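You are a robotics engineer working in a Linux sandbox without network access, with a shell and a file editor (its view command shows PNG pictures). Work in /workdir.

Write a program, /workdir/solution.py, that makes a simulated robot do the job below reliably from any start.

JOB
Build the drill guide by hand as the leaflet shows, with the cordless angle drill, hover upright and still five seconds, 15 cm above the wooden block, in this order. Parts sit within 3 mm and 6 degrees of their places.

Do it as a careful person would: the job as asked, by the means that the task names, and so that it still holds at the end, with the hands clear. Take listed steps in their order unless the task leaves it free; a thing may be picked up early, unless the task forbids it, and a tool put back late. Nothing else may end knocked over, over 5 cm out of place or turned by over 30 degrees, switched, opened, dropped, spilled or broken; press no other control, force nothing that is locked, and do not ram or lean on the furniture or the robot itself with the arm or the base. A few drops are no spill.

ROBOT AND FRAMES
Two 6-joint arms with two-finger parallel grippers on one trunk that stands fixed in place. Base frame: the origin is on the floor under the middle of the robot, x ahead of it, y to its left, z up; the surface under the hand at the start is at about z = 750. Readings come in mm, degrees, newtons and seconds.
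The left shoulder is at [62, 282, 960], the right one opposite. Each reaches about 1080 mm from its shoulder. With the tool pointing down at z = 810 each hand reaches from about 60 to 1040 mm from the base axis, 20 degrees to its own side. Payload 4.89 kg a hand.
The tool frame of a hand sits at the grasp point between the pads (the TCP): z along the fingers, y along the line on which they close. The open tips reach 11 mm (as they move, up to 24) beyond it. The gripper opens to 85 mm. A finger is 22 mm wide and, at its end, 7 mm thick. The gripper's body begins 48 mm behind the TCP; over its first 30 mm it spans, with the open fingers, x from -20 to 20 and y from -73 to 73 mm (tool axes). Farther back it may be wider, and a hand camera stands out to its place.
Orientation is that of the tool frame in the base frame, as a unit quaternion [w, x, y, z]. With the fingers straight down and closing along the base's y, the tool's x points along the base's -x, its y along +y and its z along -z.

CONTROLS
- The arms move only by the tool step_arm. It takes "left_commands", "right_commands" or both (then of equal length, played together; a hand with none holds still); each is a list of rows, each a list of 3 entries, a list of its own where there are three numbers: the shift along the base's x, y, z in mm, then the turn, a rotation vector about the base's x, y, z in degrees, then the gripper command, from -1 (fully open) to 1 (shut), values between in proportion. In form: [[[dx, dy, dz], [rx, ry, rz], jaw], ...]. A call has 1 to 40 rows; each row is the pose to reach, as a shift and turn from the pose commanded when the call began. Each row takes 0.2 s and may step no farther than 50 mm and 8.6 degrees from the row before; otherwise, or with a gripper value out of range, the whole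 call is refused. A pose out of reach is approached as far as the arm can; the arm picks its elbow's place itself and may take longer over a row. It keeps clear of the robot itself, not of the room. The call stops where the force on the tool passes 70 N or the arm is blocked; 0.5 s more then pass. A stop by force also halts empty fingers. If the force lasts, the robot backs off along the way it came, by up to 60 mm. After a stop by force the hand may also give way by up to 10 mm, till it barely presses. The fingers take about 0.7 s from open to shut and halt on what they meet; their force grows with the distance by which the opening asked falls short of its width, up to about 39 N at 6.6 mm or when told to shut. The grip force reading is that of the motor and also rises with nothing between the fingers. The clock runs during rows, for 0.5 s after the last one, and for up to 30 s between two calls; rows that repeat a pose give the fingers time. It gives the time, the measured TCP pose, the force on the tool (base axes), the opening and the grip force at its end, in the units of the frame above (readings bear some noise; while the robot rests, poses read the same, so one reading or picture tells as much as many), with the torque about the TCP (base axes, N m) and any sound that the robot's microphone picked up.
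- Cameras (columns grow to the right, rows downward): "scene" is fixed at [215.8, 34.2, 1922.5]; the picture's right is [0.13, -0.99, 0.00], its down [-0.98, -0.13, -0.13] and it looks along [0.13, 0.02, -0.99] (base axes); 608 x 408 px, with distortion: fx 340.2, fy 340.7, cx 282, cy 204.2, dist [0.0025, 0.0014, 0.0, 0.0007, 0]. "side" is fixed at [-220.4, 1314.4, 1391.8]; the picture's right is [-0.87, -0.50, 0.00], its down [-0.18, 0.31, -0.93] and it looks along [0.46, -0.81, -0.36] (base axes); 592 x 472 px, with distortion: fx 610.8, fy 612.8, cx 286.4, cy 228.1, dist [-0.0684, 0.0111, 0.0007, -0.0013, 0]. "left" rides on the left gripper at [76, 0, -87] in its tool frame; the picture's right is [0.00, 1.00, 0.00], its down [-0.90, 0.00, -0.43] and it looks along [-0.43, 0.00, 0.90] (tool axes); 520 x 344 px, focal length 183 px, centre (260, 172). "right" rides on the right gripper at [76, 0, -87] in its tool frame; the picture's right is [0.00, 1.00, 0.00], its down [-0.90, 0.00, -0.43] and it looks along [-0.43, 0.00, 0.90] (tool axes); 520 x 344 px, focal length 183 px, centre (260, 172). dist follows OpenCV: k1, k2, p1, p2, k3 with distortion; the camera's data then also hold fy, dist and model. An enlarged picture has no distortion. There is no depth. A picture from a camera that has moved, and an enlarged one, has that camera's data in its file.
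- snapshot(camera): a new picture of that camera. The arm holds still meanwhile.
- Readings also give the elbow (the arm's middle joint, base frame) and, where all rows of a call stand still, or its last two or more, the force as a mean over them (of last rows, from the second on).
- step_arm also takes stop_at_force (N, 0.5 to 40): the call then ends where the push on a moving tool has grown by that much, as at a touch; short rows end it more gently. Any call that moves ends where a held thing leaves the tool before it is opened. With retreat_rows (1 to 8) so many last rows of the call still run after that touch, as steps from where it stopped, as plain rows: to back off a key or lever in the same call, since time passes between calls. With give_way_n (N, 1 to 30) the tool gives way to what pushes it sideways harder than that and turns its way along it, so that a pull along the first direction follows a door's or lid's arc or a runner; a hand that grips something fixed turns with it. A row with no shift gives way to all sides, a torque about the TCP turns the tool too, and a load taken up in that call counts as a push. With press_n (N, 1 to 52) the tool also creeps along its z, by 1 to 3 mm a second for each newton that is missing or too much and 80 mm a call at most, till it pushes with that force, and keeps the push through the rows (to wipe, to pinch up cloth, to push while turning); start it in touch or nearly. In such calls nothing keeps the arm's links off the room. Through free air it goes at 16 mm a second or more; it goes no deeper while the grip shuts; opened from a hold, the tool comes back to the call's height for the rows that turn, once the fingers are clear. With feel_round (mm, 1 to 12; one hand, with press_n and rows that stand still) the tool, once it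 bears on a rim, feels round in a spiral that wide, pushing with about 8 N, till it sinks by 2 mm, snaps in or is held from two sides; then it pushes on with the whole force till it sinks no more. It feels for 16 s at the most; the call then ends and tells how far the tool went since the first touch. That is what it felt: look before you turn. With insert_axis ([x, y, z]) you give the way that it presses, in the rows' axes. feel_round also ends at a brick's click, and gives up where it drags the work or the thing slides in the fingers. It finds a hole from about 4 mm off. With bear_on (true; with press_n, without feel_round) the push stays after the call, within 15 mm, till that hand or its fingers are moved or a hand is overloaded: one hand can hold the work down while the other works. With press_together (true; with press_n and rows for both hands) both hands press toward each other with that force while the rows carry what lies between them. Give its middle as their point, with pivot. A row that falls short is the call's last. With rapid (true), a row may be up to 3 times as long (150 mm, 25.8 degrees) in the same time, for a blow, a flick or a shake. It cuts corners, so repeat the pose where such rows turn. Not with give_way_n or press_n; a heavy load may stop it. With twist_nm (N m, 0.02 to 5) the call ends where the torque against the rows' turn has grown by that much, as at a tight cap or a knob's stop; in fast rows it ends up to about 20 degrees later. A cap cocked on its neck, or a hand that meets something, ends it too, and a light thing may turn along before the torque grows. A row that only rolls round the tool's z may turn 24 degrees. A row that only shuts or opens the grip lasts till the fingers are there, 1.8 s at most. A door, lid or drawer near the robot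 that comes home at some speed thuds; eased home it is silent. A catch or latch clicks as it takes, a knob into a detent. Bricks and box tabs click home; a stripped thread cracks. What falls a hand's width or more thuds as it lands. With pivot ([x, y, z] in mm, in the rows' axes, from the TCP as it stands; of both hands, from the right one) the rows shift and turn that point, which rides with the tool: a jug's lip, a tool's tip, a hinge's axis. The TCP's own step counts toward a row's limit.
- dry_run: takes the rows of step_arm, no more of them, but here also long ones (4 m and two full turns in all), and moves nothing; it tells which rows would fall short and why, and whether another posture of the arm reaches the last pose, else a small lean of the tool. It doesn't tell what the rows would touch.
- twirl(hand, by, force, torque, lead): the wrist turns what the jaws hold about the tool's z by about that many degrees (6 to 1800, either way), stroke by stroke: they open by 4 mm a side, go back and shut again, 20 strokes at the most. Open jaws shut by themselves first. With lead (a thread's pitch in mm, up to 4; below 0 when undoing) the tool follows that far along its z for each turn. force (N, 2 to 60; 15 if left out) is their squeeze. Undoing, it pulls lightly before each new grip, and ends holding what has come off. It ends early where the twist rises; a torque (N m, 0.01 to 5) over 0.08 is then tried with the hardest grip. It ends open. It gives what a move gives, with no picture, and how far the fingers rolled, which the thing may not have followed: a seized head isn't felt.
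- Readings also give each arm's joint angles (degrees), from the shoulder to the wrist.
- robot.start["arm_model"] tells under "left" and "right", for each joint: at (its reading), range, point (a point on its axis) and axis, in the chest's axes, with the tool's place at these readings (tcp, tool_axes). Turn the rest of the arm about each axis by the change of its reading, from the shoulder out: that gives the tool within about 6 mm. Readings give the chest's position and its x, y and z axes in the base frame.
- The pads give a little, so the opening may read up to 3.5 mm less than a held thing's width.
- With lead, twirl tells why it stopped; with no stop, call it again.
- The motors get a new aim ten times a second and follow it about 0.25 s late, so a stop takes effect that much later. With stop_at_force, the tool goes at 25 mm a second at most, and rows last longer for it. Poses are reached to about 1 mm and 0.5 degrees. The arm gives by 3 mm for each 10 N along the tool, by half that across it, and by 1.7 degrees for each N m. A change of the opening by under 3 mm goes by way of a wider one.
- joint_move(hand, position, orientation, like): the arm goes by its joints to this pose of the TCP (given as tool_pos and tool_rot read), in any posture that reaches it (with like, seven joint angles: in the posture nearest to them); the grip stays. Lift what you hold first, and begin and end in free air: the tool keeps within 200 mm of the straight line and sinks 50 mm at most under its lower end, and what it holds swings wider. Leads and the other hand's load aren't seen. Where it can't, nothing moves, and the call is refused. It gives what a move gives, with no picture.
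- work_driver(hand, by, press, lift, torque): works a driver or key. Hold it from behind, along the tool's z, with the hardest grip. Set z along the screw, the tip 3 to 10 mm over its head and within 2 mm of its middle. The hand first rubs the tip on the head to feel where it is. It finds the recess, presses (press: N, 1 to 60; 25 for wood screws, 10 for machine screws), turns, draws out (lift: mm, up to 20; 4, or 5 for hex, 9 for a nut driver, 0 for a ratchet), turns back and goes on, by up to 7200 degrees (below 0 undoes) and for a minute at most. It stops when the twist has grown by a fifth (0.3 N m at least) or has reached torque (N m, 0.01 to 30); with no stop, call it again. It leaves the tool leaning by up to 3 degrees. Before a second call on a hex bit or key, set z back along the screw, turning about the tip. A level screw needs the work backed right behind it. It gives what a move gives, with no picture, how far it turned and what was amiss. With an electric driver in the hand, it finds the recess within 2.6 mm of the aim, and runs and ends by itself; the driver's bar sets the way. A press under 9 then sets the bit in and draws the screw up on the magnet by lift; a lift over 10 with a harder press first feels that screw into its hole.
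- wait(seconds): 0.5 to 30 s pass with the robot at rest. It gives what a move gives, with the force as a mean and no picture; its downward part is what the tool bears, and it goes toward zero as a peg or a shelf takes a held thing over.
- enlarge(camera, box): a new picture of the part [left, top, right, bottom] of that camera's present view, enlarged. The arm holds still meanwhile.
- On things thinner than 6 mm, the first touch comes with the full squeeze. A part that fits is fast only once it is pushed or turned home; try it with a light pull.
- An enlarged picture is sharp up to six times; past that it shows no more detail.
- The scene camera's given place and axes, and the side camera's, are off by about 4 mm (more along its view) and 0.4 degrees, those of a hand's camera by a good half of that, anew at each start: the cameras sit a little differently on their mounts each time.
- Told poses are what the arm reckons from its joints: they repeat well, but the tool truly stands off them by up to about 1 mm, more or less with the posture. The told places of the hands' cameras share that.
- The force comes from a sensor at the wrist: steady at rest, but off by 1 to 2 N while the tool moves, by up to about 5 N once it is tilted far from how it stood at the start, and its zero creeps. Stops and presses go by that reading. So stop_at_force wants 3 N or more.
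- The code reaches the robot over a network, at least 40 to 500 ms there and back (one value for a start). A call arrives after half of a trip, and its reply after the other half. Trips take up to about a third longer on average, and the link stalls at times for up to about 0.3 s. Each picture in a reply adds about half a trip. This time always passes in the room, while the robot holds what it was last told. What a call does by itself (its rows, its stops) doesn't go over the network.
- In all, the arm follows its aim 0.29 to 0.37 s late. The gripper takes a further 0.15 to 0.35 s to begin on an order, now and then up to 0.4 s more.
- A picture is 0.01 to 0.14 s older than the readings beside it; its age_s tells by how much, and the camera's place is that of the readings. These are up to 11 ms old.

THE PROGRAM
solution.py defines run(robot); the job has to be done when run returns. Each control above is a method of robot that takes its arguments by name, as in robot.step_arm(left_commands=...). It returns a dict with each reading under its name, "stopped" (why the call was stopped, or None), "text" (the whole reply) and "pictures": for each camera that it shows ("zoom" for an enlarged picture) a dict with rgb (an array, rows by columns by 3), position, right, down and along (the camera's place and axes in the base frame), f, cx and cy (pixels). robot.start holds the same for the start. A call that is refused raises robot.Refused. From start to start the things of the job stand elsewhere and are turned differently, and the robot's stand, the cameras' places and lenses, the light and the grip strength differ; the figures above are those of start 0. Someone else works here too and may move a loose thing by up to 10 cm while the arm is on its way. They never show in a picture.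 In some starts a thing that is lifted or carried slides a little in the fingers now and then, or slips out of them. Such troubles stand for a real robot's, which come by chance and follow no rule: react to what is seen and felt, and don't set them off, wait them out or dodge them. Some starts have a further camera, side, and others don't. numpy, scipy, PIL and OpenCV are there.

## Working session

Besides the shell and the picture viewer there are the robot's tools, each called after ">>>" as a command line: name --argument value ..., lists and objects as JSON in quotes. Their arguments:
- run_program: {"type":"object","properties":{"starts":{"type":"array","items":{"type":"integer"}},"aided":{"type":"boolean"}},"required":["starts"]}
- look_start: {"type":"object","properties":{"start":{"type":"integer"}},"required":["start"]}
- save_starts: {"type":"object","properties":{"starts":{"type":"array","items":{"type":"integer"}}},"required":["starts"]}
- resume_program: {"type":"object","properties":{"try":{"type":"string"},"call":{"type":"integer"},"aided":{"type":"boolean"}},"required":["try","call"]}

Start 0 reads:
time: 0.0
left_tool_pos: [600.8, 293.5, 1164.9]
left_tool_rot: [0.0, 0.0, 1.0, 0.0]
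left_force: [0.0, 0.0, 0.0]
left_torque: [0.0, 0.0, 0.0]
left_grip_width: 85.2
left_gripper_force: 0.0
left_joint angles: [-0.8, 6.4, 0.0, 80.0, 86.4, 90.0, -0.8]
left_elbow: [108.1, 413.9, 1382.0]
right_tool_pos: [517.6, -214.9, 1178.1]
right_tool_rot: [0.0, 0.0, 1.0, 0.0]
right_force: [0.0, 0.0, 0.0]
right_torque: [0.0, 0.0, 0.0]
right_grip_width: 85.2
right_gripper_force: 0.0
right_joint angles: [8.6, -1.0, 0.0, 85.8, 84.8, 90.0, 8.6]
right_elbow: [52.1, -414.0, 1384.9]
chest position: [-0.0, -0.0, 960.0]
chest axes: [[1.0, 0.0, 0.0], [0.0, 1.0, 0.0], [0.0, 0.0, 1.0]]
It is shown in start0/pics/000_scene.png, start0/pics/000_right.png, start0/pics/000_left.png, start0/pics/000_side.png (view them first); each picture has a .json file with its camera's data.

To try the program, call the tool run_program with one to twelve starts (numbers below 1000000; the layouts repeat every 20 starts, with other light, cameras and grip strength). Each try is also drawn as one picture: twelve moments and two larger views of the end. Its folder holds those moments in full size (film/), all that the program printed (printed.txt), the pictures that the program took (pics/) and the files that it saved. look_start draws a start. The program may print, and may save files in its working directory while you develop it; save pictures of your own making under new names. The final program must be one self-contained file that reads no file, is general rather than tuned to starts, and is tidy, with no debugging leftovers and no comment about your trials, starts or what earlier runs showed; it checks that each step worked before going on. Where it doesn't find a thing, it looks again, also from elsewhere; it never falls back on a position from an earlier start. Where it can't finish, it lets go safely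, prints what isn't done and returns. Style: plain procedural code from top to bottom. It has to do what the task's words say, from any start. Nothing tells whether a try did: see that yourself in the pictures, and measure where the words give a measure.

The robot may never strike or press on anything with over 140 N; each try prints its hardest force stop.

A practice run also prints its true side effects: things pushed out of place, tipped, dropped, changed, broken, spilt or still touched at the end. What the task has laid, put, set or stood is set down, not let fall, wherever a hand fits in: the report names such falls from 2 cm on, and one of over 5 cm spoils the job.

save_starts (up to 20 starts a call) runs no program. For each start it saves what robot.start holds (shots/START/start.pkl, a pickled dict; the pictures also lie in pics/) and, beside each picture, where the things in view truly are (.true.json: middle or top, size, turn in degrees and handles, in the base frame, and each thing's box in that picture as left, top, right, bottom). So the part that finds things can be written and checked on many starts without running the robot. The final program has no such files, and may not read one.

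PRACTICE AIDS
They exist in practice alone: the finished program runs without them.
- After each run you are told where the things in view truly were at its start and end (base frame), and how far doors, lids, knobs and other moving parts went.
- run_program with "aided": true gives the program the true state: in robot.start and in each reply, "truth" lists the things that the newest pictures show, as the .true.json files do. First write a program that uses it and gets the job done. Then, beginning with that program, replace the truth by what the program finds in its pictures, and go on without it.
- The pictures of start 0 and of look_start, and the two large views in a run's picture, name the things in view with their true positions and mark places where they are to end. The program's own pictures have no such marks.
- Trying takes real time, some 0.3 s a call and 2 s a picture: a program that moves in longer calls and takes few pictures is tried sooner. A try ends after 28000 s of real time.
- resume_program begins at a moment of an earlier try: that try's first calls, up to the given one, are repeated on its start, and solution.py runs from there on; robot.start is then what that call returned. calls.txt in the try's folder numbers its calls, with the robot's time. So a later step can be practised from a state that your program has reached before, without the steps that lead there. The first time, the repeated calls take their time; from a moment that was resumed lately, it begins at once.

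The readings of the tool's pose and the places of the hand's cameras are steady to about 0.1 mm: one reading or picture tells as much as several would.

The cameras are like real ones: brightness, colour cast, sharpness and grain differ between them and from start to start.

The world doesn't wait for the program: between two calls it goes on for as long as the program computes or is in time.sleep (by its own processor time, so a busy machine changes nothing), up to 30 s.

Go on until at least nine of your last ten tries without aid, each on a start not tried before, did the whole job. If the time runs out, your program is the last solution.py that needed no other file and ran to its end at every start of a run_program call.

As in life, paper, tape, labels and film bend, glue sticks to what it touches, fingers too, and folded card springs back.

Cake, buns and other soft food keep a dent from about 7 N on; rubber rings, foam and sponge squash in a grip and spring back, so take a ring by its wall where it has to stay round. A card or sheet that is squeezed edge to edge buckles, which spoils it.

```bash
cd /workdir; ls -laR . | head -50; cat start0/pics/*.json; nproc; free -g
```

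```text
.:
total 16
drwxr-xr-x  4 agent agent 4096 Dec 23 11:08 .
drwxr-xr-x 22 root  root  4096 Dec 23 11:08 ..
drwxr-xr-x  2 agent agent 4096 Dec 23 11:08 pics
drwxr-xr-x  3 agent agent 4096 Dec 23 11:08 start0

./pics:
total 8
drwxr-xr-x 2 agent agent 4096 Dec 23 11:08 .
drwxr-xr-x 4 agent agent 4096 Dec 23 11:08 ..

./start0:
total 12
drwxr-xr-x 3 agent agent 4096 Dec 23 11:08 .
drwxr-xr-x 4 agent agent 4096 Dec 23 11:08 ..
drwxr-xr-x 2 agent agent 4096 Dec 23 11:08 pics

./start0/pics:
total 1388
drwxr-xr-x 2 agent agent   4096 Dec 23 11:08 .
drwxr-xr-x 3 agent agent   4096 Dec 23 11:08 ..
-rw-r--r-- 1 agent agent    195 Jan  1  1970 000_left.json
-rw-r--r-- 1 agent agent 246938 Jan  1  1970 000_left.png
-rw-r--r-- 1 agent agent    196 Jan  1  1970 000_right.json
-rw-r--r-- 1 agent agent 309550 Jan  1  1970 000_right.png
-rw-r--r-- 1 agent agent    266 Jan  1  1970 000_scene.json
-rw-r--r-- 1 agent agent 396574 Jan  1  1970 000_scene.png
-rw-r--r-- 1 agent agent    278 Jan  1  1970 000_side.json
-rw-r--r-- 1 agent agent 434739 Jan  1  1970 000_side.png
{"position": [524.0, 292.9, 1251.2], "right": [-0.0001, 1.0, -0.0008], "down": [0.9026, 0.0005, 0.4305], "along": [0.4305, -0.0007, -0.9026], "f": 183.4, "cx": 260.0, "cy": 172.0, "age_s": 0.026}{"position": [442.1, -215.1, 1265.4], "right": [-0.0006, 1.0, -0.0006], "down": [0.9029, 0.0008, 0.4297], "along": [0.4297, -0.0003, -0.9029], "f": 183.4, "cx": 260.0, "cy": 172.0, "age_s": 0.027}{"position": [215.8, 34.2, 1922.5], "right": [0.1312, -0.9914, 0.0], "down": [-0.9824, -0.13, -0.1343], "along": [0.1332, 0.0176, -0.9909], "f": 340.2, "cx": 282.0, "cy": 204.2, "fy": 340.7, "dist": [0.0025, 0.0014, 0.0, 0.0007, 0], "model": "radial", "age_s": 0.04}{"position": [-220.4, 1314.4, 1391.8], "right": [-0.8685, -0.4957, 0.0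], "down": [-0.1786, 0.3128, -0.9329], "along": [0.4624, -0.8102, -0.3602], "f": 610.8, "cx": 286.4, "cy": 228.1, "fy": 612.8, "dist": [-0.0684, 0.0111, 0.0007, -0.0013, 0], "model": "radial", "age_s": 0.045}2
               total        used        free      shared  buff/cache   available
Mem:               3           0           3           0           0           3
Swap:              0           0           0
```

View /workdir/start0/pics/000_scene.png

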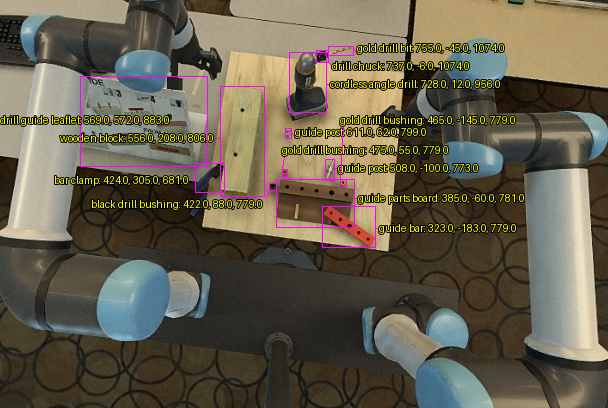

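View /workdir/start0/pics/000_right.png

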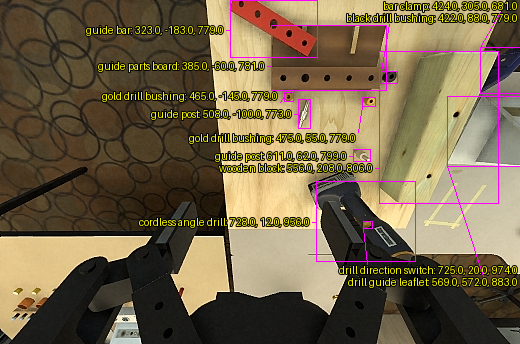

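View /workdir/start0/pics/000_left.png

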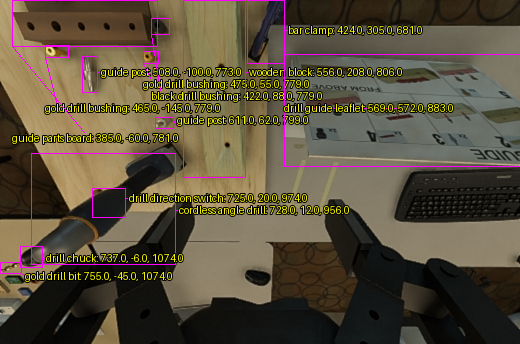

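View /workdir/start0/pics/000_side.png

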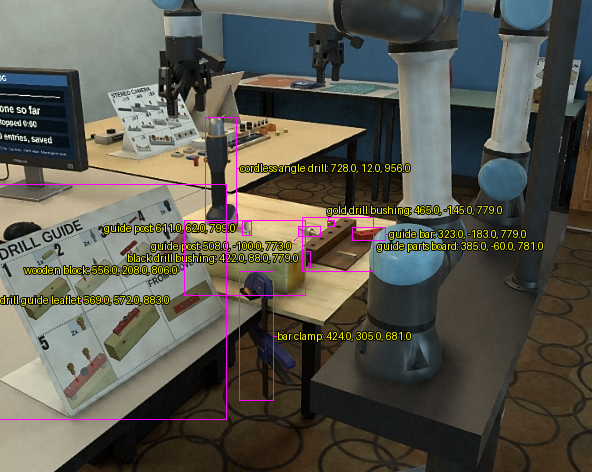

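>>> save_starts --starts '[0,1,2,3,4,5,6,7,8,9,10,11,12,13,14,15,16,17,18,19]'

```text
shots/0: start.pkl, pics/000_scene.true.json, pics/000_right.true.json, pics/000_left.true.json, pics/000_side.true.json
shots/1: start.pkl, pics/000_scene.true.json, pics/000_right.true.json, pics/000_left.true.json, pics/000_side.true.json
shots/2: start.pkl, pics/000_scene.true.json, pics/000_right.true.json, pics/000_left.true.json, pics/000_side.true.json
shots/3: start.pkl, pics/000_scene.true.json, pics/000_right.true.json, pics/000_left.true.json, pics/000_side.true.json
shots/4: start.pkl, pics/000_scene.true.json, pics/000_right.true.json, pics/000_left.true.json, pics/000_side.true.json
shots/5: start.pkl, pics/000_scene.true.json, pics/000_right.true.json, pics/000_left.true.json, pics/000_side.true.json
shots/6: start.pkl, pics/000_scene.true.json, pics/000_right.true.json, pics/000_left.true.json, pics/000_side.true.json
shots/7: start.pkl, pics/000_scene.true.json, pics/000_right.true.json, pics/000_left.true.json, pics/000_side.true.json
shots/8: start.pkl, pics/000_scene.true.json, pics/000_right.true.json, pics/000_left.true.json, pics/000_side.true.json
shots/9: start.pkl, pics/000_scene.true.json, pics/000_right.true.json, pics/000_left.true.json, pics/000_side.true.json
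shots/10: start.pkl, pics/000_scene.true.json, pics/000_right.true.json, pics/000_left.true.json, pics/000_side.true.json
shots/11: start.pkl, pics/000_scene.true.json, pics/000_right.true.json, pics/000_left.true.json, pics/000_side.true.json
shots/12: start.pkl, pics/000_scene.true.json, pics/000_right.true.json, pics/000_left.true.json, pics/000_side.true.json
shots/13: start.pkl, pics/000_scene.true.json, pics/000_right.true.json, pics/000_left.true.json, pics/000_side.true.json
shots/14: start.pkl, pics/000_scene.true.json, pics/000_right.true.json, pics/000_left.true.json, pics/000_side.true.json
shots/15: start.pkl, pics/000_scene.true.json, pics/000_right.true.json, pics/000_left.true.json, pics/000_side.true.json
shots/16: start.pkl, pics/000_scene.true.json, pics/000_right.true.json, pics/000_left.true.json, pics/000_side.true.json
shots/17: start.pkl, pics/000_scene.true.json, pics/000_right.true.json, pics/000_left.true.json, pics/000_side.true.json
shots/18: start.pkl, pics/000_scene.true.json, pics/000_right.true.json, pics/000_left.true.json, pics/000_side.true.json
shots/19: start.pkl, pics/000_scene.true.json, pics/000_right.true.json, pics/000_left.true.json, pics/000_side.true.json
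```

```bash
cd /workdir; ls shots/0 shots/0/pics; cat shots/0/pics/000_scene.true.json; echo; python3 -c "
import pickle
s=pickle.load(open('shots/0/start.pkl','rb'))
for k,v in s.items():
    if k!='pictures': print(k,v)
for k,v in s['pictures'].items():
    print(k,{a:(b if a!='rgb' else b.shape) for a,b in v.items()})
"; python3 -c "import cv2,scipy,numpy;print(cv2.__version__,scipy.__version__,numpy.__version__)"; pip list 2>/dev/null; which gcc g++ cc
```

```text
shots/0:
pics
start.pkl

shots/0/pics:
000_left.json
000_left.png
000_left.true.json
000_right.json
000_right.png
000_right.true.json
000_scene.json
000_scene.png
000_scene.true.json
000_side.json
000_side.png
000_side.true.json
{"time_s": 0.0, "things": [{"name": "guide post", "centre": [508.0, -100.0, 773.0], "size": [22.0, 22.0, 74.0], "yaw": 77.0, "tilt": 90, "foot_top_z": [759.0, 786.0], "box": [325, 159, 334, 180]}, {"name": "guide post", "centre": [611.0, 62.0, 799.0], "size": [22.0, 22.0, 74.0], "yaw": -45.0, "tilt": 0, "foot_top_z": [762.0, 836.0], "box": [285, 128, 291, 138]}, {"name": "guide bar", "centre": [323.0, -183.0, 779.0], "size": [190.0, 36.0, 14.0], "yaw": 63.0, "tilt": 6, "foot_top_z": [762.0, 795.0], "box": [322, 206, 375, 247]}, {"name": "gold drill bushing", "centre": [475.0, 55.0, 779.0], "size": [20.0, 20.0, 35.0], "yaw": -26.0, "tilt": 0, "foot_top_z": [762.0, 797.0], "box": [282, 169, 287, 176]}, {"name": "black drill bushing", "centre": [422.0, 88.0, 779.0], "size": [24.0, 24.0, 35.0], "yaw": 149.0, "tilt": 0, "foot_top_z": [762.0, 797.0], "box": [269, 183, 276, 190]}, {"name": "gold drill bushing", "centre": [465.0, -145.0, 779.0], "size": [20.0, 20.0, 35.0], "yaw": -77.0, "tilt": 0, "foot_top_z": [762.0, 797.0], "box": [340, 179, 346, 186]}, {"name": "cordless angle drill",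 "centre": [728.0, 12.0, 956.0], "size": [119.0, 70.0, 274.0], "yaw": -65.0, "tilt": 0, "foot_top_z": [818.0, 1093.0], "box": [289, 52, 326, 112]}, {"name": "wooden block", "centre": [556.0, 208.0, 806.0], "size": [89.0, 355.0, 89.0], "yaw": 90.0, "tilt": 0, "foot_top_z": [762.0, 851.0], "box": [220, 86, 264, 196]}, {"name": "gold drill bit", "centre": [755.0, -45.0, 1074.0], "size": [7.0, 7.0, 95.0], "yaw": -35.0, "tilt": 90, "foot_top_z": [1071.0, 1077.0], "box": [328, 46, 353, 55]}, {"name": "drill chuck", "centre": [737.0, -6.0, 1074.0], "moves": "turns", "axis": [0.42, -0.91, 0.0], "pivot": [730.0, 9.0, 1074.0], "now": -0.0, "shut_open": [0.0, 360.0], "box": [316, 50, 328, 62]}, {"name": "drill direction switch", "centre": [725.0, 20.0, 974.0], "handles": [[695.0, 6.0, 974.0], [755.0, 34.0, 974.0]], "moves": "slides", "axis": [0.91, 0.42, 0.0], "now": -0.0, "shut_open": [-5.0, 5.0]}, {"name": "bar clamp", "centre": [424.0, 305.0, 681.0], "size": [122.0, 28.0, 309.0], "yaw": 152.0, "tilt": 0, "foot_top_z": [527.0, 836.0], "box": [195, 163, 224, 192]}, {"name": "drill guide leaflet", "centre": [569.0, 572.0, 883.0], "size": [420.0, 193.0, 265.0], "yaw": -92.0, "tilt": 0, "foot_top_z": [750.0, 1015.0], "box": [80, 76, 207, 166]}, {"name": "guide parts board", "centre": [385.0, -60.0, 781.0], "size": [250.0, 130.0, 38.0], "yaw": -90.0, "tilt": 0, "foot_top_z": [762.0, 800.0], "box": [276, 179, 354, 227]}]}
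stopped None
text time: 0.0
left_tool_pos: [600.8, 293.5, 1164.9]
left_tool_rot: [0.0, 0.0, 1.0, 0.0]
left_force: [0.0, 0.0, 0.0]
left_torque: [0.0, 0.0, 0.0]
left_grip_width: 85.2
left_gripper_force: 0.0
left_joint angles: [-0.8, 6.4, 0.0, 80.0, 86.4, 90.0, -0.8]
left_elbow: [108.1, 413.9, 1382.0]
right_tool_pos: [517.6, -214.9, 1178.1]
right_tool_rot: [0.0, 0.0, 1.0, 0.0]
right_force: [0.0, 0.0, 0.0]
right_torque: [0.0, 0.0, 0.0]
right_grip_width: 85.2
right_gripper_force: 0.0
right_joint angles: [8.6, -1.0, 0.0, 85.8, 84.8, 90.0, 8.6]
right_elbow: [52.1, -414.0, 1384.9]
chest position: [-0.0, -0.0, 960.0]
chest axes: [[1.0, 0.0, 0.0], [0.0, 1.0, 0.0], [0.0, 0.0, 1.0]]
time 0.0
left_tool_pos [600.8, 293.5, 1164.9]
left_tool_rot [0.0, 0.0, 1.0, 0.0]
left_force [0.0, 0.0, 0.0]
left_torque [0.0, 0.0, 0.0]
left_grip_width 85.2
left_gripper_force 0.0
left_joint angles [-0.8, 6.4, 0.0, 80.0, 86.4, 90.0, -0.8]
left_elbow [108.1, 413.9, 1382.0]
right_tool_pos [517.6, -214.9, 1178.1]
right_tool_rot [0.0, 0.0, 1.0, 0.0]
right_force [0.0, 0.0, 0.0]
right_torque [0.0, 0.0, 0.0]
right_grip_width 85.2
right_gripper_force 0.0
right_joint angles [8.6, -1.0, 0.0, 85.8, 84.8, 90.0, 8.6]
right_elbow [52.1, -414.0, 1384.9]
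chest position [-0.0, -0.0, 960.0]
chest axes [[1.0, 0.0, 0.0], [0.0, 1.0, 0.0], [0.0, 0.0, 1.0]]
arm_model {'left': {'at': [-0.79, 6.45, 0.0, 79.95, 86.43, 89.98, -0.79], 'range': [[-170.0, 170.0], [-95.0, 112.0], [0.0, 0.0], [2.0, 164.0], [-66.0, 273.0], [-170.0, 170.0], [-175.0, 175.0]], 'point': [[60.0, 420.0, 0.0], [61.9, 282.0, 0.0], [61.9, 282.0, 0.0], [107.8, 413.7, 422.3], [499.0, 419.1, 447.0], [500.8, 292.1, 447.0], [600.8, 293.4, 347.0]], 'axis': [[0.0, 0.0, -1.0], [-0.0138, 0.9999, 0.0], [0.0, 0.0, 0.0], [-0.0138, 0.9999, 0.0], [0.0138, -0.9999, 0.0], [0.9999, 0.0138, 0.0006], [-0.0006, 0.0004, 1.0]], 'slides': [False, False, False, False, False, False, False], 'tcp': [600.9, 293.4, 205.0], 'tool_axes': [[-1.0, -0.0001, -0.0006], [-0.0001, 1.0, -0.0004], [0.0006, -0.0004, -1.0]]}, 'right': {'at': [8.65, -0.95, 0.0, 85.8, 84.82, 90.0, 8.63], 'range': [[-170.0, 170.0], [-95.0, 112.0], [0.0, 0.0], [2.0, 164.0], [-66.0, 273.0], [-170.0, 170.0], [-175.0, 175.0]], 'point': [[60.0, -420.0, 0.0], [39.3, -283.6, 0.0], [39.3, -283.6, 0.0], [52.0, -414.1, 424.9], [437.9, -355.5, 460.2], [418.8, -229.9, 460.2], [517.7, -214.9, 360.1]], 'axis': [[0.0, 0.0, 1.0], [-0.1503, 0.9886, 0.0], [0.0, 0.0, 0.0], [-0.1503, 0.9886, 0.0], [0.1503, -0.9886, 0.0], [-0.9886, -0.1503, 0.0004], [-0.0004, -0.0001, -1.0]], 'slides': [False, False, False, False, False, False, False], 'tcp': [517.6, -214.9, 218.1], 'tool_axes': [[-1.0, -0.0003, 0.0004], [-0.0003, 1.0, -0.0001], [-0.0004, -0.0001, -1.0]]}}
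scene {'position': array([ 215.8,   34.2, 1922.5]), 'right': array([ 0.1312, -0.9914,  0.    ]), 'down': array([-0.9824, -0.13  , -0.1343]), 'along': array([ 0.1332,  0.0176, -0.9909]), 'f': 340.2, 'cx': 282.0, 'cy': 204.2, 'fy': 340.7, 'dist': array([0.0025, 0.0014, 0.    , 0.0007, 0.    ]), 'model': 'radial', 'age_s': 0.04, 'rgb': (408, 608, 3)}
right {'position': array([ 442.1, -215.1, 1265.4]), 'right': array([-6.e-04,  1.e+00, -6.e-04]), 'down': array([9.029e-01, 8.000e-04, 4.297e-01]), 'along': array([ 4.297e-01, -3.000e-04, -9.029e-01]), 'f': 183.4, 'cx': 260.0, 'cy': 172.0, 'age_s': 0.027, 'rgb': (344, 520, 3)}
left {'position': array([ 524. ,  292.9, 1251.2]), 'right': array([-1.e-04,  1.e+00, -8.e-04]), 'down': array([9.026e-01, 5.000e-04, 4.305e-01]), 'along': array([ 4.305e-01, -7.000e-04, -9.026e-01]), 'f': 183.4, 'cx': 260.0, 'cy': 172.0, 'age_s': 0.026, 'rgb': (344, 520, 3)}
side {'position': array([-220.4, 1314.4, 1391.8]), 'right': array([-0.8685, -0.4957,  0.    ]), 'down': array([-0.1786,  0.3128, -0.9329]), 'along': array([ 0.4624, -0.8102, -0.3602]), 'f': 610.8, 'cx': 286.4, 'cy': 228.1, 'fy': 612.8, 'dist': array([-0.0684,  0.0111,  0.0007, -0.0013,  0.    ]), 'model': 'radial', 'age_s': 0.045, 'rgb': (472, 592, 3)}
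4.12.0 1.16.1 2.3.5which: no gcc in (/usr/local/sbin:/usr/local/bin:/usr/sbin:/usr/bin:/sbin:/bin)
which: no g++ in (/usr/local/sbin:/usr/local/bin:/usr/sbin:/usr/bin:/sbin:/bin)
which: no cc in (/usr/local/sbin:/usr/local/bin:/usr/sbin:/usr/bin:/sbin:/bin)
```

```bash
cd /workdir; mkdir -p v; python3 -c "
import pickle,cv2,numpy as np
for cam in ['scene','side']:
  for g in range(0,20,4):
    ims=[]
    for i in range(g,g+4):
        s=pickle.load(open(f'shots/{i}/start.pkl','rb'))
        im=s['pictures'][cam]['rgb'][:,:,::-1].copy()
        im=cv2.resize(im,(912,int(912*im.shape[0]/im.shape[1])),interpolation=cv2.INTER_CUBIC)
        cv2.putText(im,str(i),(10,30),0,1,(0,255,255),2)
        ims.append(im)
    cv2.imwrite(f'v/{cam}{g}.png',np.vstack([np.hstack(ims[:2]),np.hstack(ims[2:])]))
"
```

```text
(no output)
```

View /workdir/v/scene0.png

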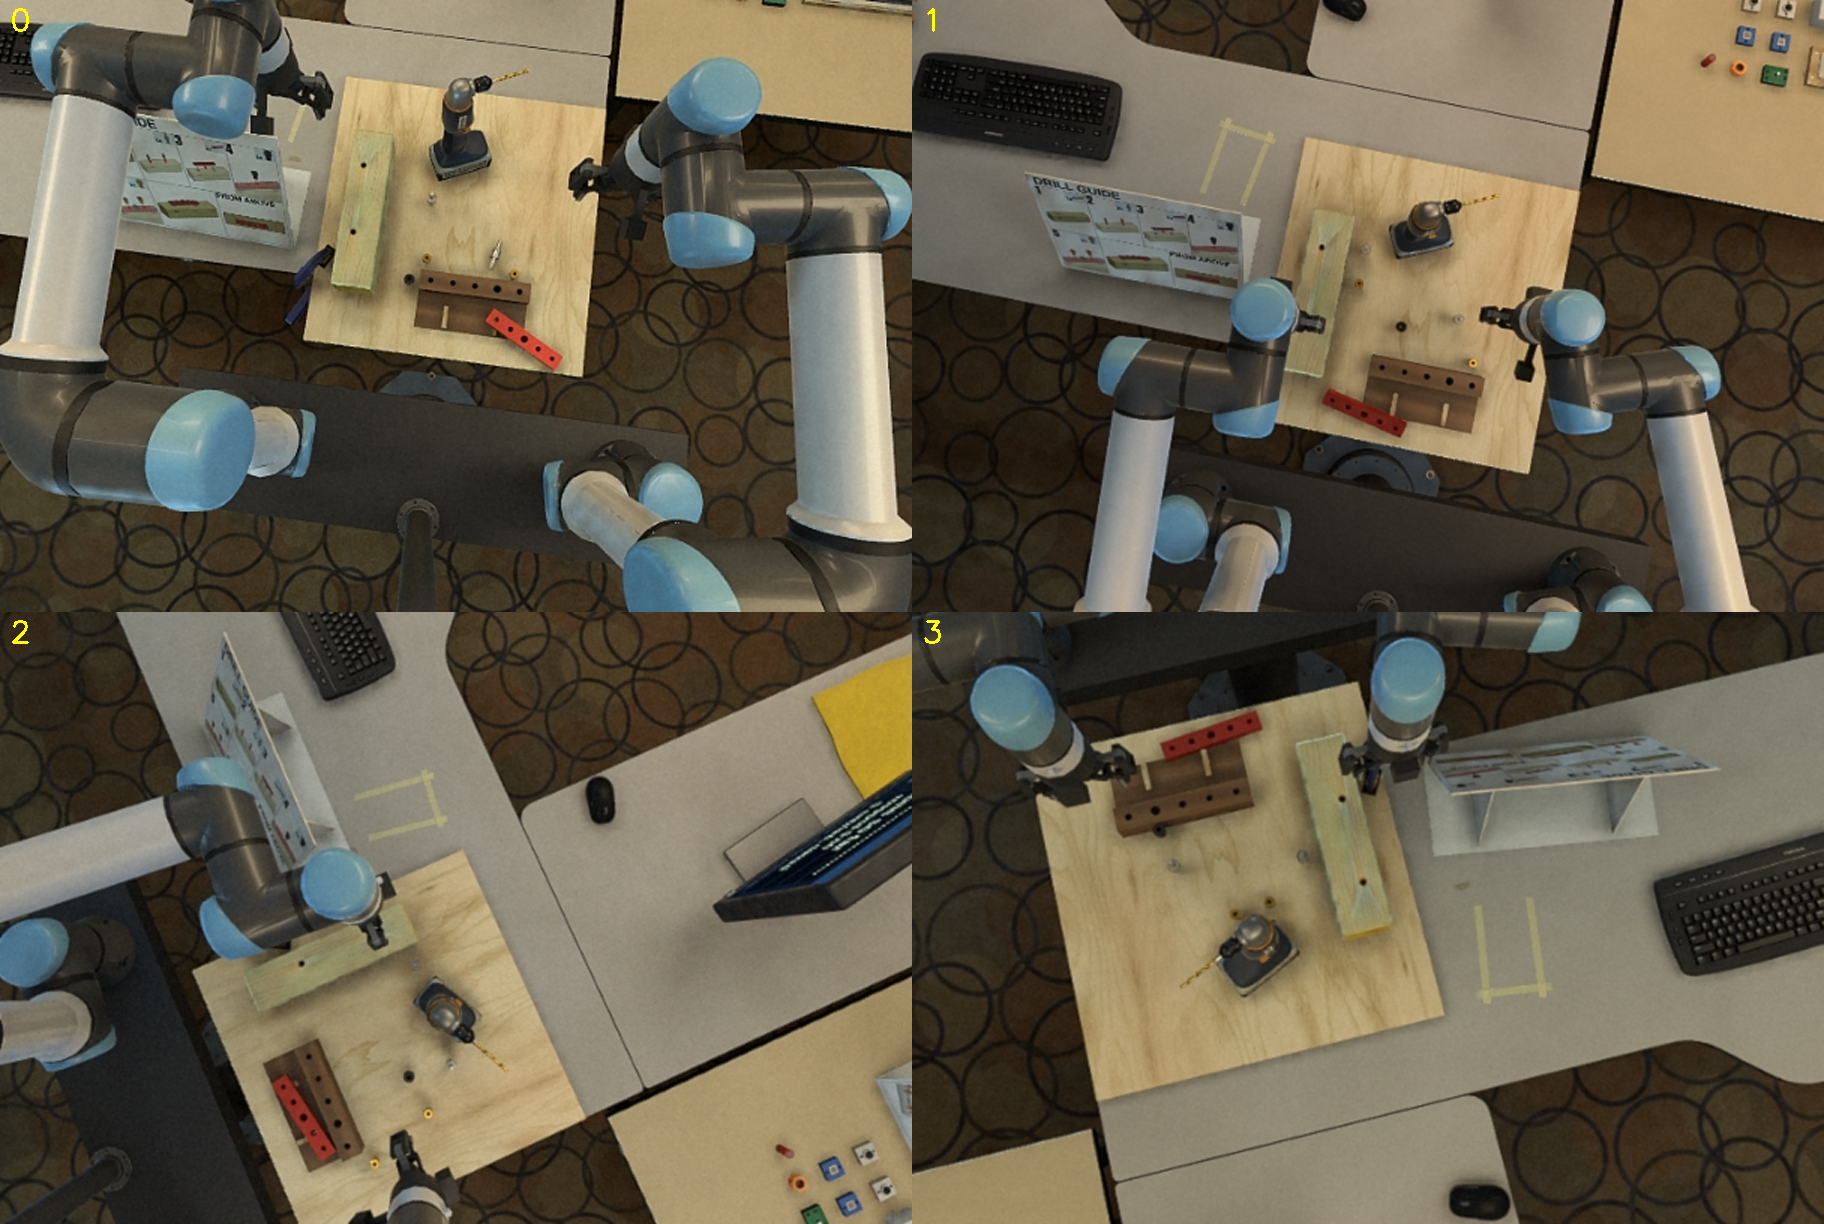

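View /workdir/v/side0.png

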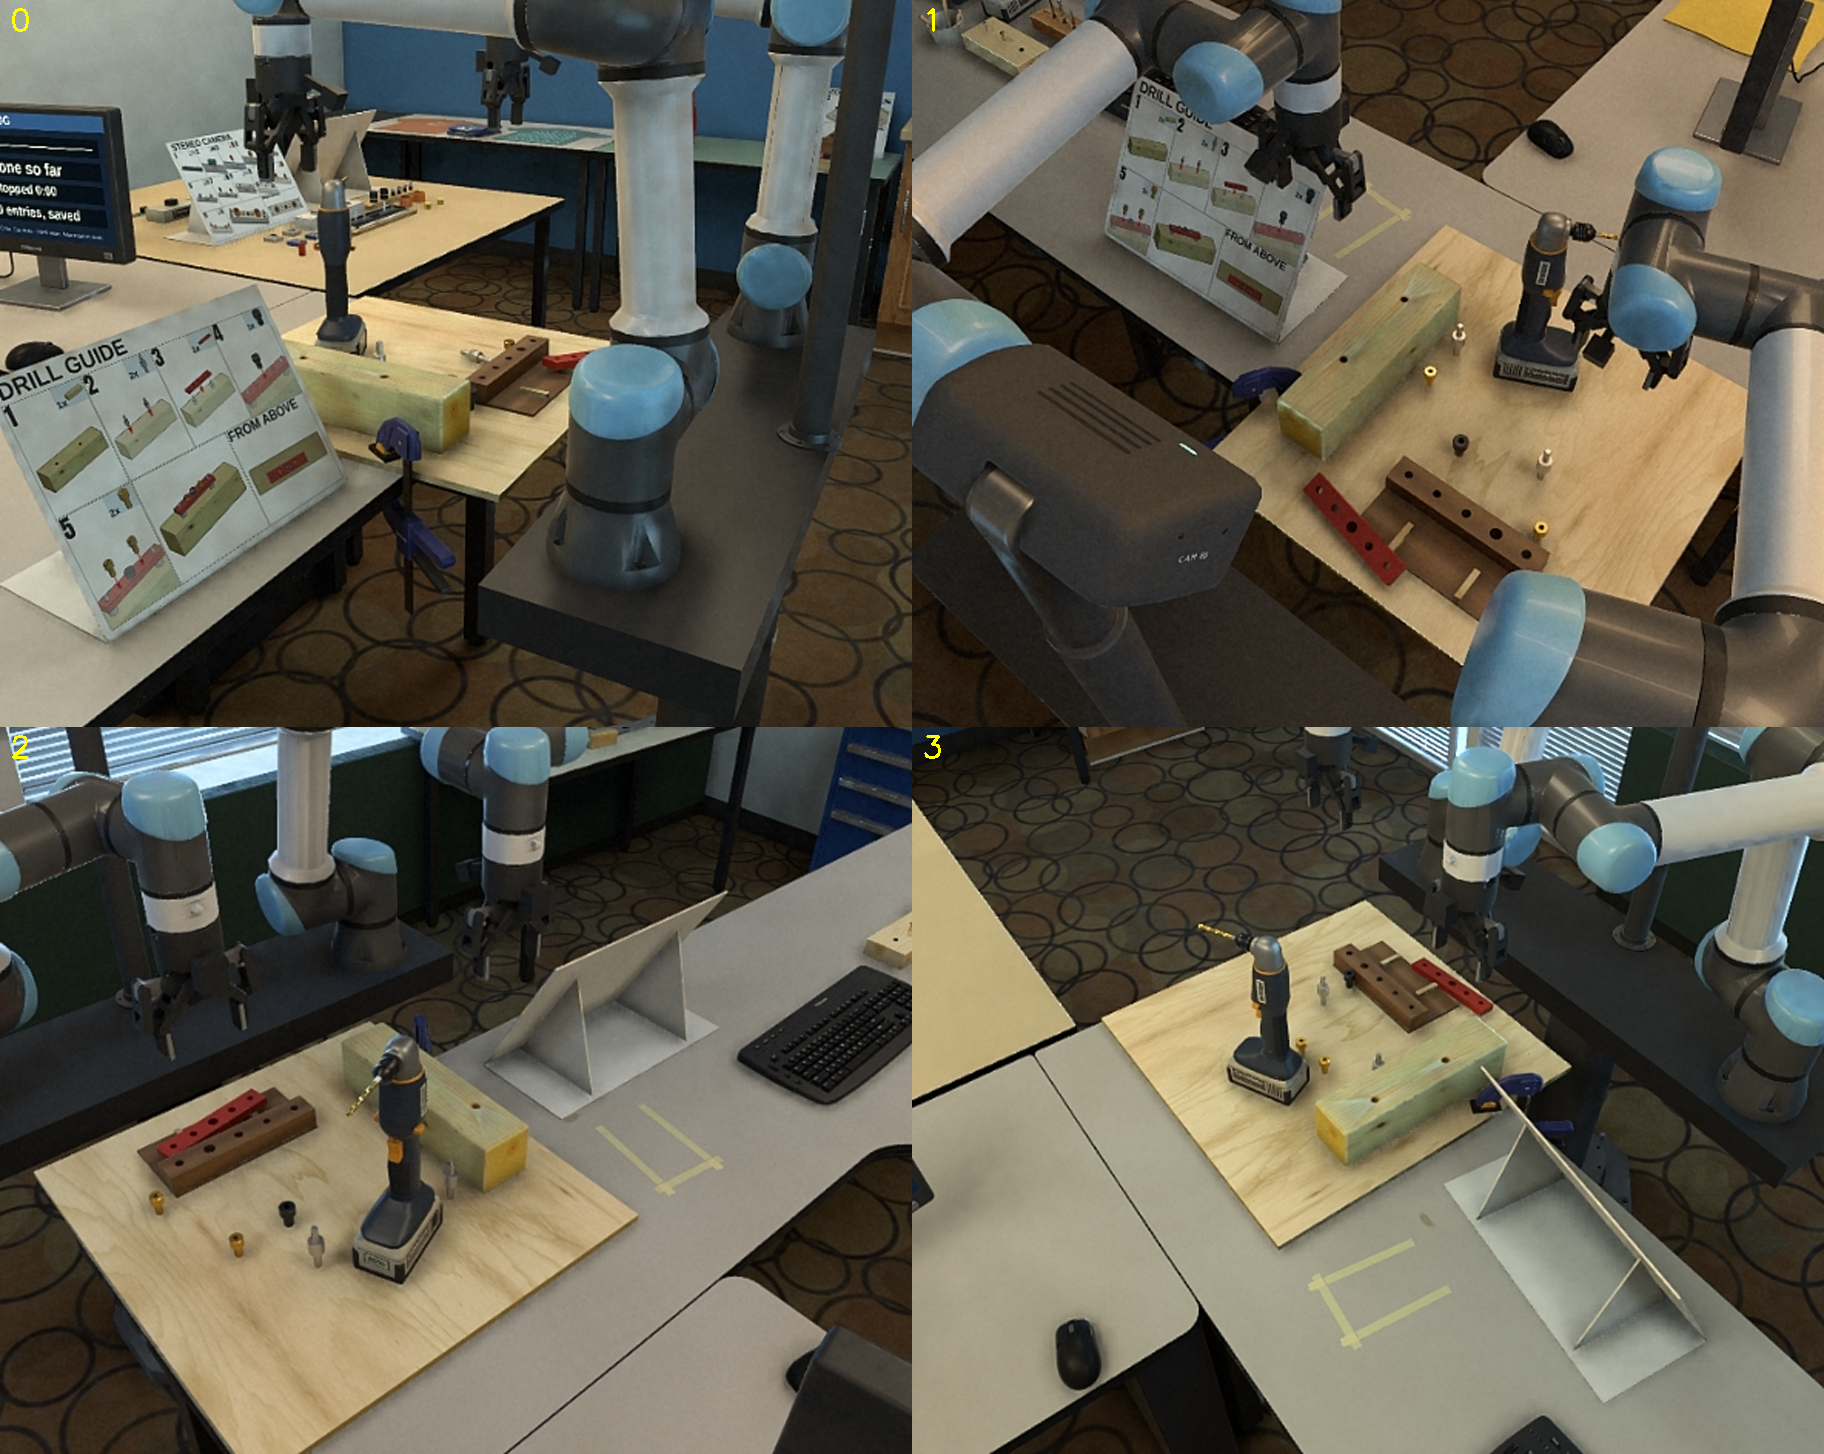

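```bash
cd /workdir; python3 -c "
import json,glob,pickle
for i in range(20):
    T={}
    for f in glob.glob(f'shots/{i}/pics/*.true.json'):
        for t in json.load(open(f))['things']:
            T[(t['name'],tuple(t['centre']))]=t
    s=pickle.load(open(f'shots/{i}/start.pkl','rb'))
    print('==',i,s['chest position'],s['left_tool_pos'],s['right_tool_pos'],s['pictures']['scene']['position'],s['pictures']['scene']['f'],s['pictures']['left']['f'],s['pictures']['left']['rgb'].shape)
    if i<6:
      for k in sorted(T):
        t=T[k]
        if 'size' in t and t['name'] not in('gold drill bit',): print('  ',t['name'][-14:],[int(x) for x in t['centre']],[int(x) for x in t['size']],t['yaw'],t['tilt'],[int(x) for x in t['foot_top_z']])
"
```

```text
== 0 [-0.0, -0.0, 960.0] [600.8, 293.5, 1164.9] [517.6, -214.9, 1178.1] [ 215.8   34.2 1922.5] 340.2 183.4 (344, 520, 3)
   bar clamp [424, 305, 681] [122, 28, 309] 152.0 0 [527, 836]
    drill bushing [422, 88, 779] [24, 24, 35] 149.0 0 [762, 797]
   ss angle drill [728, 12, 956] [119, 70, 274] -65.0 0 [818, 1093]
    guide leaflet [569, 572, 883] [420, 193, 265] -92.0 0 [750, 1015]
    drill bushing [465, -145, 779] [20, 20, 35] -77.0 0 [762, 797]
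    drill bushing [475, 55, 779] [20, 20, 35] -26.0 0 [762, 797]
   guide bar [323, -183, 779] [190, 36, 14] 63.0 6 [762, 795]
   de parts board [385, -60, 781] [250, 130, 38] -90.0 0 [762, 800]
   guide post [508, -100, 773] [22, 22, 74] 77.0 90 [759, 786]
   guide post [611, 62, 799] [22, 22, 74] -45.0 0 [762, 836]
   wooden block [556, 208, 806] [89, 355, 89] 90.0 0 [762, 851]
== 1 [-0.0, 0.0, 959.9] [475.9, 295.9, 1187.2] [550.9, -102.3, 1102.5] [ 447.3  199.9 2275.3] 448.8 183.4 (344, 520, 3)
   bar clamp [424, 355, 681] [122, 28, 309] 152.0 0 [527, 836]
    drill bushing [521, 65, 779] [24, 24, 35] -179.0 0 [762, 797]
   ss angle drill [728, 63, 956] [119, 70, 274] -65.0 0 [818, 1093]
    drill bushing [474, -104, 779] [20, 20, 35] 36.0 0 [762, 797]
    drill bushing [596, 175, 779] [20, 20, 35] 91.0 0 [762, 797]
   guide bar [319, 108, 777] [190, 36, 14] -102.0 28 [762, 791]
   de parts board [385, -10, 781] [250, 130, 38] -90.0 0 [762, 800]
   guide post [561, -54, 799] [22, 22, 74] -66.0 0 [762, 836]
   guide post [672, 175, 799] [22, 22, 74] 5.0 0 [762, 836]
   plywood sheet [581, 42, 756] [637, 647, 12] 90.0 0 [750, 762]
   r battery pack [729, 60, 798] [130, 76, 72] -65.0 180 [762, 834]
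   wooden block [556, 258, 806] [89, 355, 89] 90.0 0 [762, 851]
== 2 [0.2, 0.1, 960.1] [625.7, 245.2, 1102.6] [538.1, -155.3, 1114.4] [ 673.2  143.2 1972.2] 370.0 183.4 (344, 520, 3)
    drill bushing [548, -85, 779] [24, 24, 35] 39.0 0 [762, 797]
   ss angle drill [678, 12, 956] [119, 70, 274] -65.0 0 [818, 1093]
    drill bushing [411, -217, 779] [20, 20, 35] 175.0 0 [762, 797]
    drill bushing [554, -170, 779] [20, 20, 35] 20.0 0 [762, 797]
   guide bar [313, -71, 785] [190, 36, 14] 100.0 0 [778, 792]
   de parts board [335, -60, 781] [250, 130, 38] -90.0 0 [762, 800]
   guide post [639, -97, 799] [22, 22, 74] 118.0 0 [762, 836]
   guide post [655, 124, 799] [22, 22, 74] 40.0 0 [762, 836]
   ing tape strip [752, 409, 750] [155, 14, 0] 170.0 0 [750, 750]
   plywood sheet [532, -9, 756] [637, 647, 12] 90.0 0 [750, 762]
   r battery pack [679, 10, 798] [130, 76, 72] -65.0 180 [762, 834]
   wooden block [506, 208, 806] [89, 355, 89] 90.0 0 [762, 851]
== 3 [-0.1, -0.0, 959.9] [546.3, 125.2, 1138.9] [481.6, -286.6, 1151.4] [ 896.5  -41.4 2241.4] 548.4 183.4 (344, 520, 3)
   bar clamp [424, 155, 681] [122, 28, 309] 152.0 0 [527, 836]
    drill bushing [460, -262, 779] [24, 24, 35] 46.0 0 [762, 797]
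   ss angle drill [728, -138, 956] [119, 70, 274] -65.0 0 [818, 1093]
    guide leaflet [553, 438, 883] [420, 193, 265] -98.0 0 [750, 1015]
    drill bushing [636, -98, 779] [20, 20, 35] 106.0 0 [762, 797]
    drill bushing [643, -162, 779] [20, 20, 35] -71.0 0 [762, 797]
   guide bar [302, -132, 773] [190, 36, 14] -84.0 7 [762, 783]
   de parts board [385, -210, 781] [250, 130, 38] -90.0 0 [762, 800]
   guide post [533, -249, 799] [22, 22, 74] -16.0 0 [762, 836]
   guide post [572, -21, 799] [22, 22, 74] -52.0 0 [762, 836]
   plywood sheet [582, -159, 756] [637, 647, 12] 90.0 0 [750, 762]
   wooden block [556, 58, 806] [89, 355, 89] 90.0 0 [762, 851]
== 4 [0.1, -0.1, 960.0] [517.6, 214.6, 1191.7] [570.5, -276.4, 1186.2] [ 611.   166.5 2266. ] 581.0 183.4 (344, 520, 3)
   bar clamp [424, 205, 681] [122, 28, 309] 152.0 0 [527, 836]
    drill bushing [579, 5, 779] [24, 24, 35] 64.0 0 [762, 797]
   ss angle drill [728, -88, 956] [119, 70, 274] -65.0 0 [818, 1093]
    guide leaflet [608, 437, 883] [420, 193, 265] -90.0 0 [750, 1015]
    drill bushing [501, -156, 779] [20, 20, 35] -178.0 0 [762, 797]
    drill bushing [720, 25, 779] [20, 20, 35] -84.0 0 [762, 797]
   guide bar [337, -92, 784] [190, 36, 14] -113.0 9 [762, 806]
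   guide post [451, 7, 799] [22, 22, 74] 46.0 0 [762, 836]
   guide post [505, -46, 799] [22, 22, 74] 167.0 0 [762, 836]
   wooden block [556, 108, 806] [89, 355, 89] 90.0 0 [762, 851]
== 5 [-0.1, 0.1, 959.9] [531.3, 179.2, 1155.6] [578.4, -296.3, 1111.3] [ 866.6 -167.7 1918.9] 418.9 183.4 (344, 520, 3)
    drill bushing [721, 85, 779] [24, 24, 35] -109.0 0 [762, 797]
   ss angle drill [806, -153, 956] [119, 70, 274] -110.0 0 [818, 1093]
    drill bushing [711, -9, 779] [20, 20, 35] 172.0 0 [762, 797]
    drill bushing [739, -62, 779] [20, 20, 35] 90.0 0 [762, 797]
   guide bar [374, 22, 776] [190, 36, 14] -142.0 27 [762, 791]
   de parts board [513, 39, 781] [250, 130, 38] -135.0 0 [762, 800]
   guide post [628, -69, 799] [22, 22, 74] 177.0 0 [762, 836]
   guide post [660, 98, 799] [22, 22, 74] -29.0 0 [762, 836]
   plywood sheet [688, -64, 756] [637, 647, 12] 45.0 0 [750, 762]
   r battery pack [806, -155, 798] [130, 76, 72] -110.0 180 [762, 834]
   wooden block [823, 107, 806] [89, 355, 89] 45.0 0 [762, 851]
== 6 [-0.0, -0.0, 959.9] [479.7, 290.3, 1142.1] [550.9, -101.9, 1094.6] [ 647.4  142.6 1887.5] 383.6 183.4 (344, 520, 3)
== 7 [-0.1, 0.1, 960.2] [545.4, 286.9, 1098.4] [520.7, -209.1, 1091.1] [ 781.   158.6 1863.7] 437.7 183.4 (344, 520, 3)
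== 8 [0.0, 0.2, 960.0] [535.9, 165.0, 1111.3] [499.4, -253.0, 1136.2] [ 262.1  155.  1971.5] 516.1 183.4 (344, 520, 3)
== 9 [-0.1, 0.1, 959.9] [533.0, 172.9, 1148.7] [544.8, -292.4, 1134.6] [-6.4000e+00 -9.0000e-01  1.5039e+03] 308.7 183.4 (344, 520, 3)
== 10 [-0.1, -0.0, 959.8] [527.3, 190.2, 1137.9] [628.8, -264.4, 1092.2] [ 803.4  301.4 2311.3] 581.0 183.4 (344, 520, 3)
== 11 [-0.0, 0.0, 960.0] [464.8, 94.0, 1188.7] [492.3, -268.5, 1176.0] [ 503.3    7.4 1963.2] 350.7 183.4 (344, 520, 3)
== 12 [-0.2, -0.1, 960.0] [528.6, 188.6, 1150.7] [481.5, -285.8, 1118.6] [ 737.9    2.  1908.3] 429.0 183.4 (344, 520, 3)
== 13 [0.1, -0.0, 960.1] [563.5, 345.9, 1143.7] [544.4, -133.5, 1138.3] [ 465.3  280.2 1967. ] 460.2 183.4 (344, 520, 3)
== 14 [0.1, 0.1, 960.0] [523.4, 199.9, 1164.0] [517.9, -214.0, 1144.5] [ 170.1    8.4 1904.3] 384.9 183.4 (344, 520, 3)
== 15 [-0.0, -0.2, 960.0] [571.9, 227.5, 1098.5] [493.9, -265.1, 1164.4] [ 151.5   83.9 1902.8] 365.8 183.4 (344, 520, 3)
== 16 [-0.0, 0.1, 960.0] [522.0, 204.1, 1164.5] [568.4, -283.3, 1145.9] [ 684.6   69.3 1952.3] 345.1 183.4 (344, 520, 3)
== 17 [-0.0, -0.1, 960.1] [505.3, 243.4, 1130.3] [580.4, -205.6, 1087.2] [ 847.6   52.7 2276.6] 581.0 183.4 (344, 520, 3)
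== 18 [-0.2, -0.1, 960.1] [541.5, 288.6, 1135.8] [563.8, -184.2, 1131.6] [ 680.9   18.7 1937.1] 394.7 183.4 (344, 520, 3)
== 19 [-0.0, -0.1, 960.0] [457.1, 126.5, 1195.4] [497.6, -257.7, 1177.0] [ 888.9  387.2 2293.6] 505.5 183.4 (344, 520, 3)
```

```bash
cd /workdir; cat > truth.py <<'E'
import json,glob,pickle
def truth(i):
    T={}
    for f in glob.glob(f'shots/{i}/pics/*.true.json'):
        for t in json.load(open(f))['things']:
            T[(t['name'],tuple(t['centre']))]=t
    return [T[k] for k in sorted(T)]
E
python3 -c "
from truth import *
ab={'black drill bushing':'K','gold drill bushing':'G','guide post':'P','guide bar':'BAR','cordless angle drill':'DR','wooden block':'BL','guide parts board':'PB','drill guide leaflet':'LF'}
for i in range(20):
    print(i,' '.join(f\"{ab[t['name']]}({int(t['centre'][0])},{int(t['centre'][1])},{int(t['centre'][2])}\"+(f\" y{int(t['yaw'])}\" if ab[t['name']] not in 'KGP' or t['tilt'] else '')+(f\" T{t['tilt']}\" if t['tilt'] else '')+')' for t in truth(i) if t['name'] in ab))
"
cat > solution.py <<'E'
import numpy as np
def run(robot):
    s=robot.start
    for cam in ('side',):
        t=[t for t in s['truth'] if t['name']=='drill guide leaflet']
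        print(t)
    r=robot.enlarge(camera='side',box=[0,180,240,420])
    r=robot.enlarge(camera='side',box=[0,230,120,330])
    r=robot.enlarge(camera='side',box=[90,180,210,280])
    r=robot.enlarge(camera='side',box=[20,300,140,420])
    r=robot.enlarge(camera='side',box=[90,250,230,380])
    print({k:v for k,v in r['pictures']['zoom'].items() if k!='rgb'}, r['pictures']['zoom']['rgb'].shape)
    print(r['text'])
    print(r.keys())
E
```

```text
0 K(422,88,779) DR(728,12,956 y-65) LF(569,572,883 y-92) G(465,-145,779) G(475,55,779) BAR(323,-183,779 y63 T6) PB(385,-60,781 y-90) P(508,-100,773 y77 T90) P(611,62,799) BL(556,208,806 y90)
1 K(521,65,779) DR(728,63,956 y-65) G(474,-104,779) G(596,175,779) BAR(319,108,777 y-102 T28) PB(385,-10,781 y-90) P(561,-54,799) P(672,175,799) BL(556,258,806 y90)
2 K(548,-85,779) DR(678,12,956 y-65) G(411,-217,779) G(554,-170,779) BAR(313,-71,785 y100) PB(335,-60,781 y-90) P(639,-97,799) P(655,124,799) BL(506,208,806 y90)
3 K(460,-262,779) DR(728,-138,956 y-65) LF(553,438,883 y-98) G(636,-98,779) G(643,-162,779) BAR(302,-132,773 y-84 T7) PB(385,-210,781 y-90) P(533,-249,799) P(572,-21,799) BL(556,58,806 y90)
4 K(579,5,779) DR(728,-88,956 y-65) LF(608,437,883 y-90) G(501,-156,779) G(720,25,779) BAR(337,-92,784 y-113 T9) P(451,7,799) P(505,-46,799) BL(556,108,806 y90)
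5 K(721,85,779) DR(806,-153,956 y-110) G(711,-9,779) G(739,-62,779) BAR(374,22,776 y-142 T27) PB(513,39,781 y-135) P(628,-69,799) P(660,98,799) BL(823,107,806 y45)
6 K(500,16,779) DR(728,63,956 y-65) G(490,192,779) G(691,-31,779) BAR(320,44,781 y118 T28) PB(385,-10,781 y-90) P(484,-34,799) P(501,114,773 y90 T90) BL(701,246,806 y-77)
7 K(527,110,779) DR(728,12,956 y-65) LF(559,580,883 y-85) G(534,-16,779) G(669,-93,779) BAR(337,-13,784 y119 T6) PB(385,-60,781 y-90) P(498,-71,799) P(569,-184,799) BL(556,208,806 y90)
8 K(420,-176,779) DR(678,-88,956 y-65) LF(491,486,883 y-87) G(501,-263,779) G(623,-211,779) BAR(266,-275,775 y104 T8) PB(335,-160,781 y-90) P(445,-36,799) P(537,-24,799) BL(506,108,806 y90)
9 K(427,-215,779) DR(728,13,956 y-65) G(589,-156,779) G(639,102,779) BAR(330,-102,784 y-74 T5) PB(385,-60,781 y-90) P(509,84,799) P(527,37,799) BL(556,208,806 y90)
10 K(602,1,779) DR(728,12,956 y-65) G(511,33,779) G(518,114,779) BAR(350,-60,785 y-90) PB(385,-60,781 y-90) P(511,-110,799) P(627,114,799) BL(556,208,806 y90)
11 K(572,-64,779) DR(678,-138,956 y-65) G(406,-365,771 y-18 T79) G(515,-227,779) BAR(289,-188,785 y109) PB(335,-210,781 y-90) P(526,-116,799) P(579,-279,799) BL(506,58,806 y90)
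12 K(506,-231,779) DR(728,13,956 y-65) G(645,-132,779) G(688,-89,779) BAR(335,-172,779 y76 T6) PB(385,-60,781 y-90) P(549,116,799) P(587,16,799) BL(556,208,806 y90)
13 K(494,122,779) DR(678,62,956 y-65) G(467,-12,779) G(560,116,779) BAR(262,-35,779 y95 T41) PB(335,-10,781 y-90) P(382,-163,799) P(427,12,799) BL(455,207,806 y-92)
14 K(419,-76,779) DR(678,-38,956 y-65) G(421,-206,779) G(444,-268,779) BAR(314,-188,783 y-94 T8) PB(335,-110,781 y-90) P(439,-24,799) P(534,-86,799) BL(506,158,806 y90)
15 K(467,-10,779) DR(728,-38,956 y-65) LF(563,557,883 y-80) G(576,-148,779) G(620,-198,779) BAR(298,-11,772 y98 T7) PB(385,-110,781 y-90) P(537,-265,799) P(569,-99,799) BL(585,110,806 y-85)
16 K(421,-48,779) DR(678,-38,956 y-65) G(509,-104,779) G(591,-74,779) BAR(300,-110,785 y-90) P(402,43,799) P(548,-105,799) BL(506,158,806 y90)
17 K(484,-101,779) DR(728,62,956 y-65) G(586,45,779) G(626,-27,779) BAR(331,42,785 y-77 T7) PB(385,-10,781 y-90) P(534,4,799) P(638,48,799) BL(556,258,806 y90)
18 K(442,-182,779) DR(678,12,956 y-65) LF(527,578,883 y-93) G(361,80,779) G(377,-195,779) BAR(285,54,779 y-92 T6) P(524,-83,799) P(618,-103,799) BL(569,150,806 y91)
19 K(609,16,779) DR(728,-88,956 y-65) G(511,-24,779) G(575,-129,779) BAR(349,-132,785 y88) PB(385,-160,781 y-90) P(511,-99,799) P(563,-37,799) BL(556,108,806 y90)
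```

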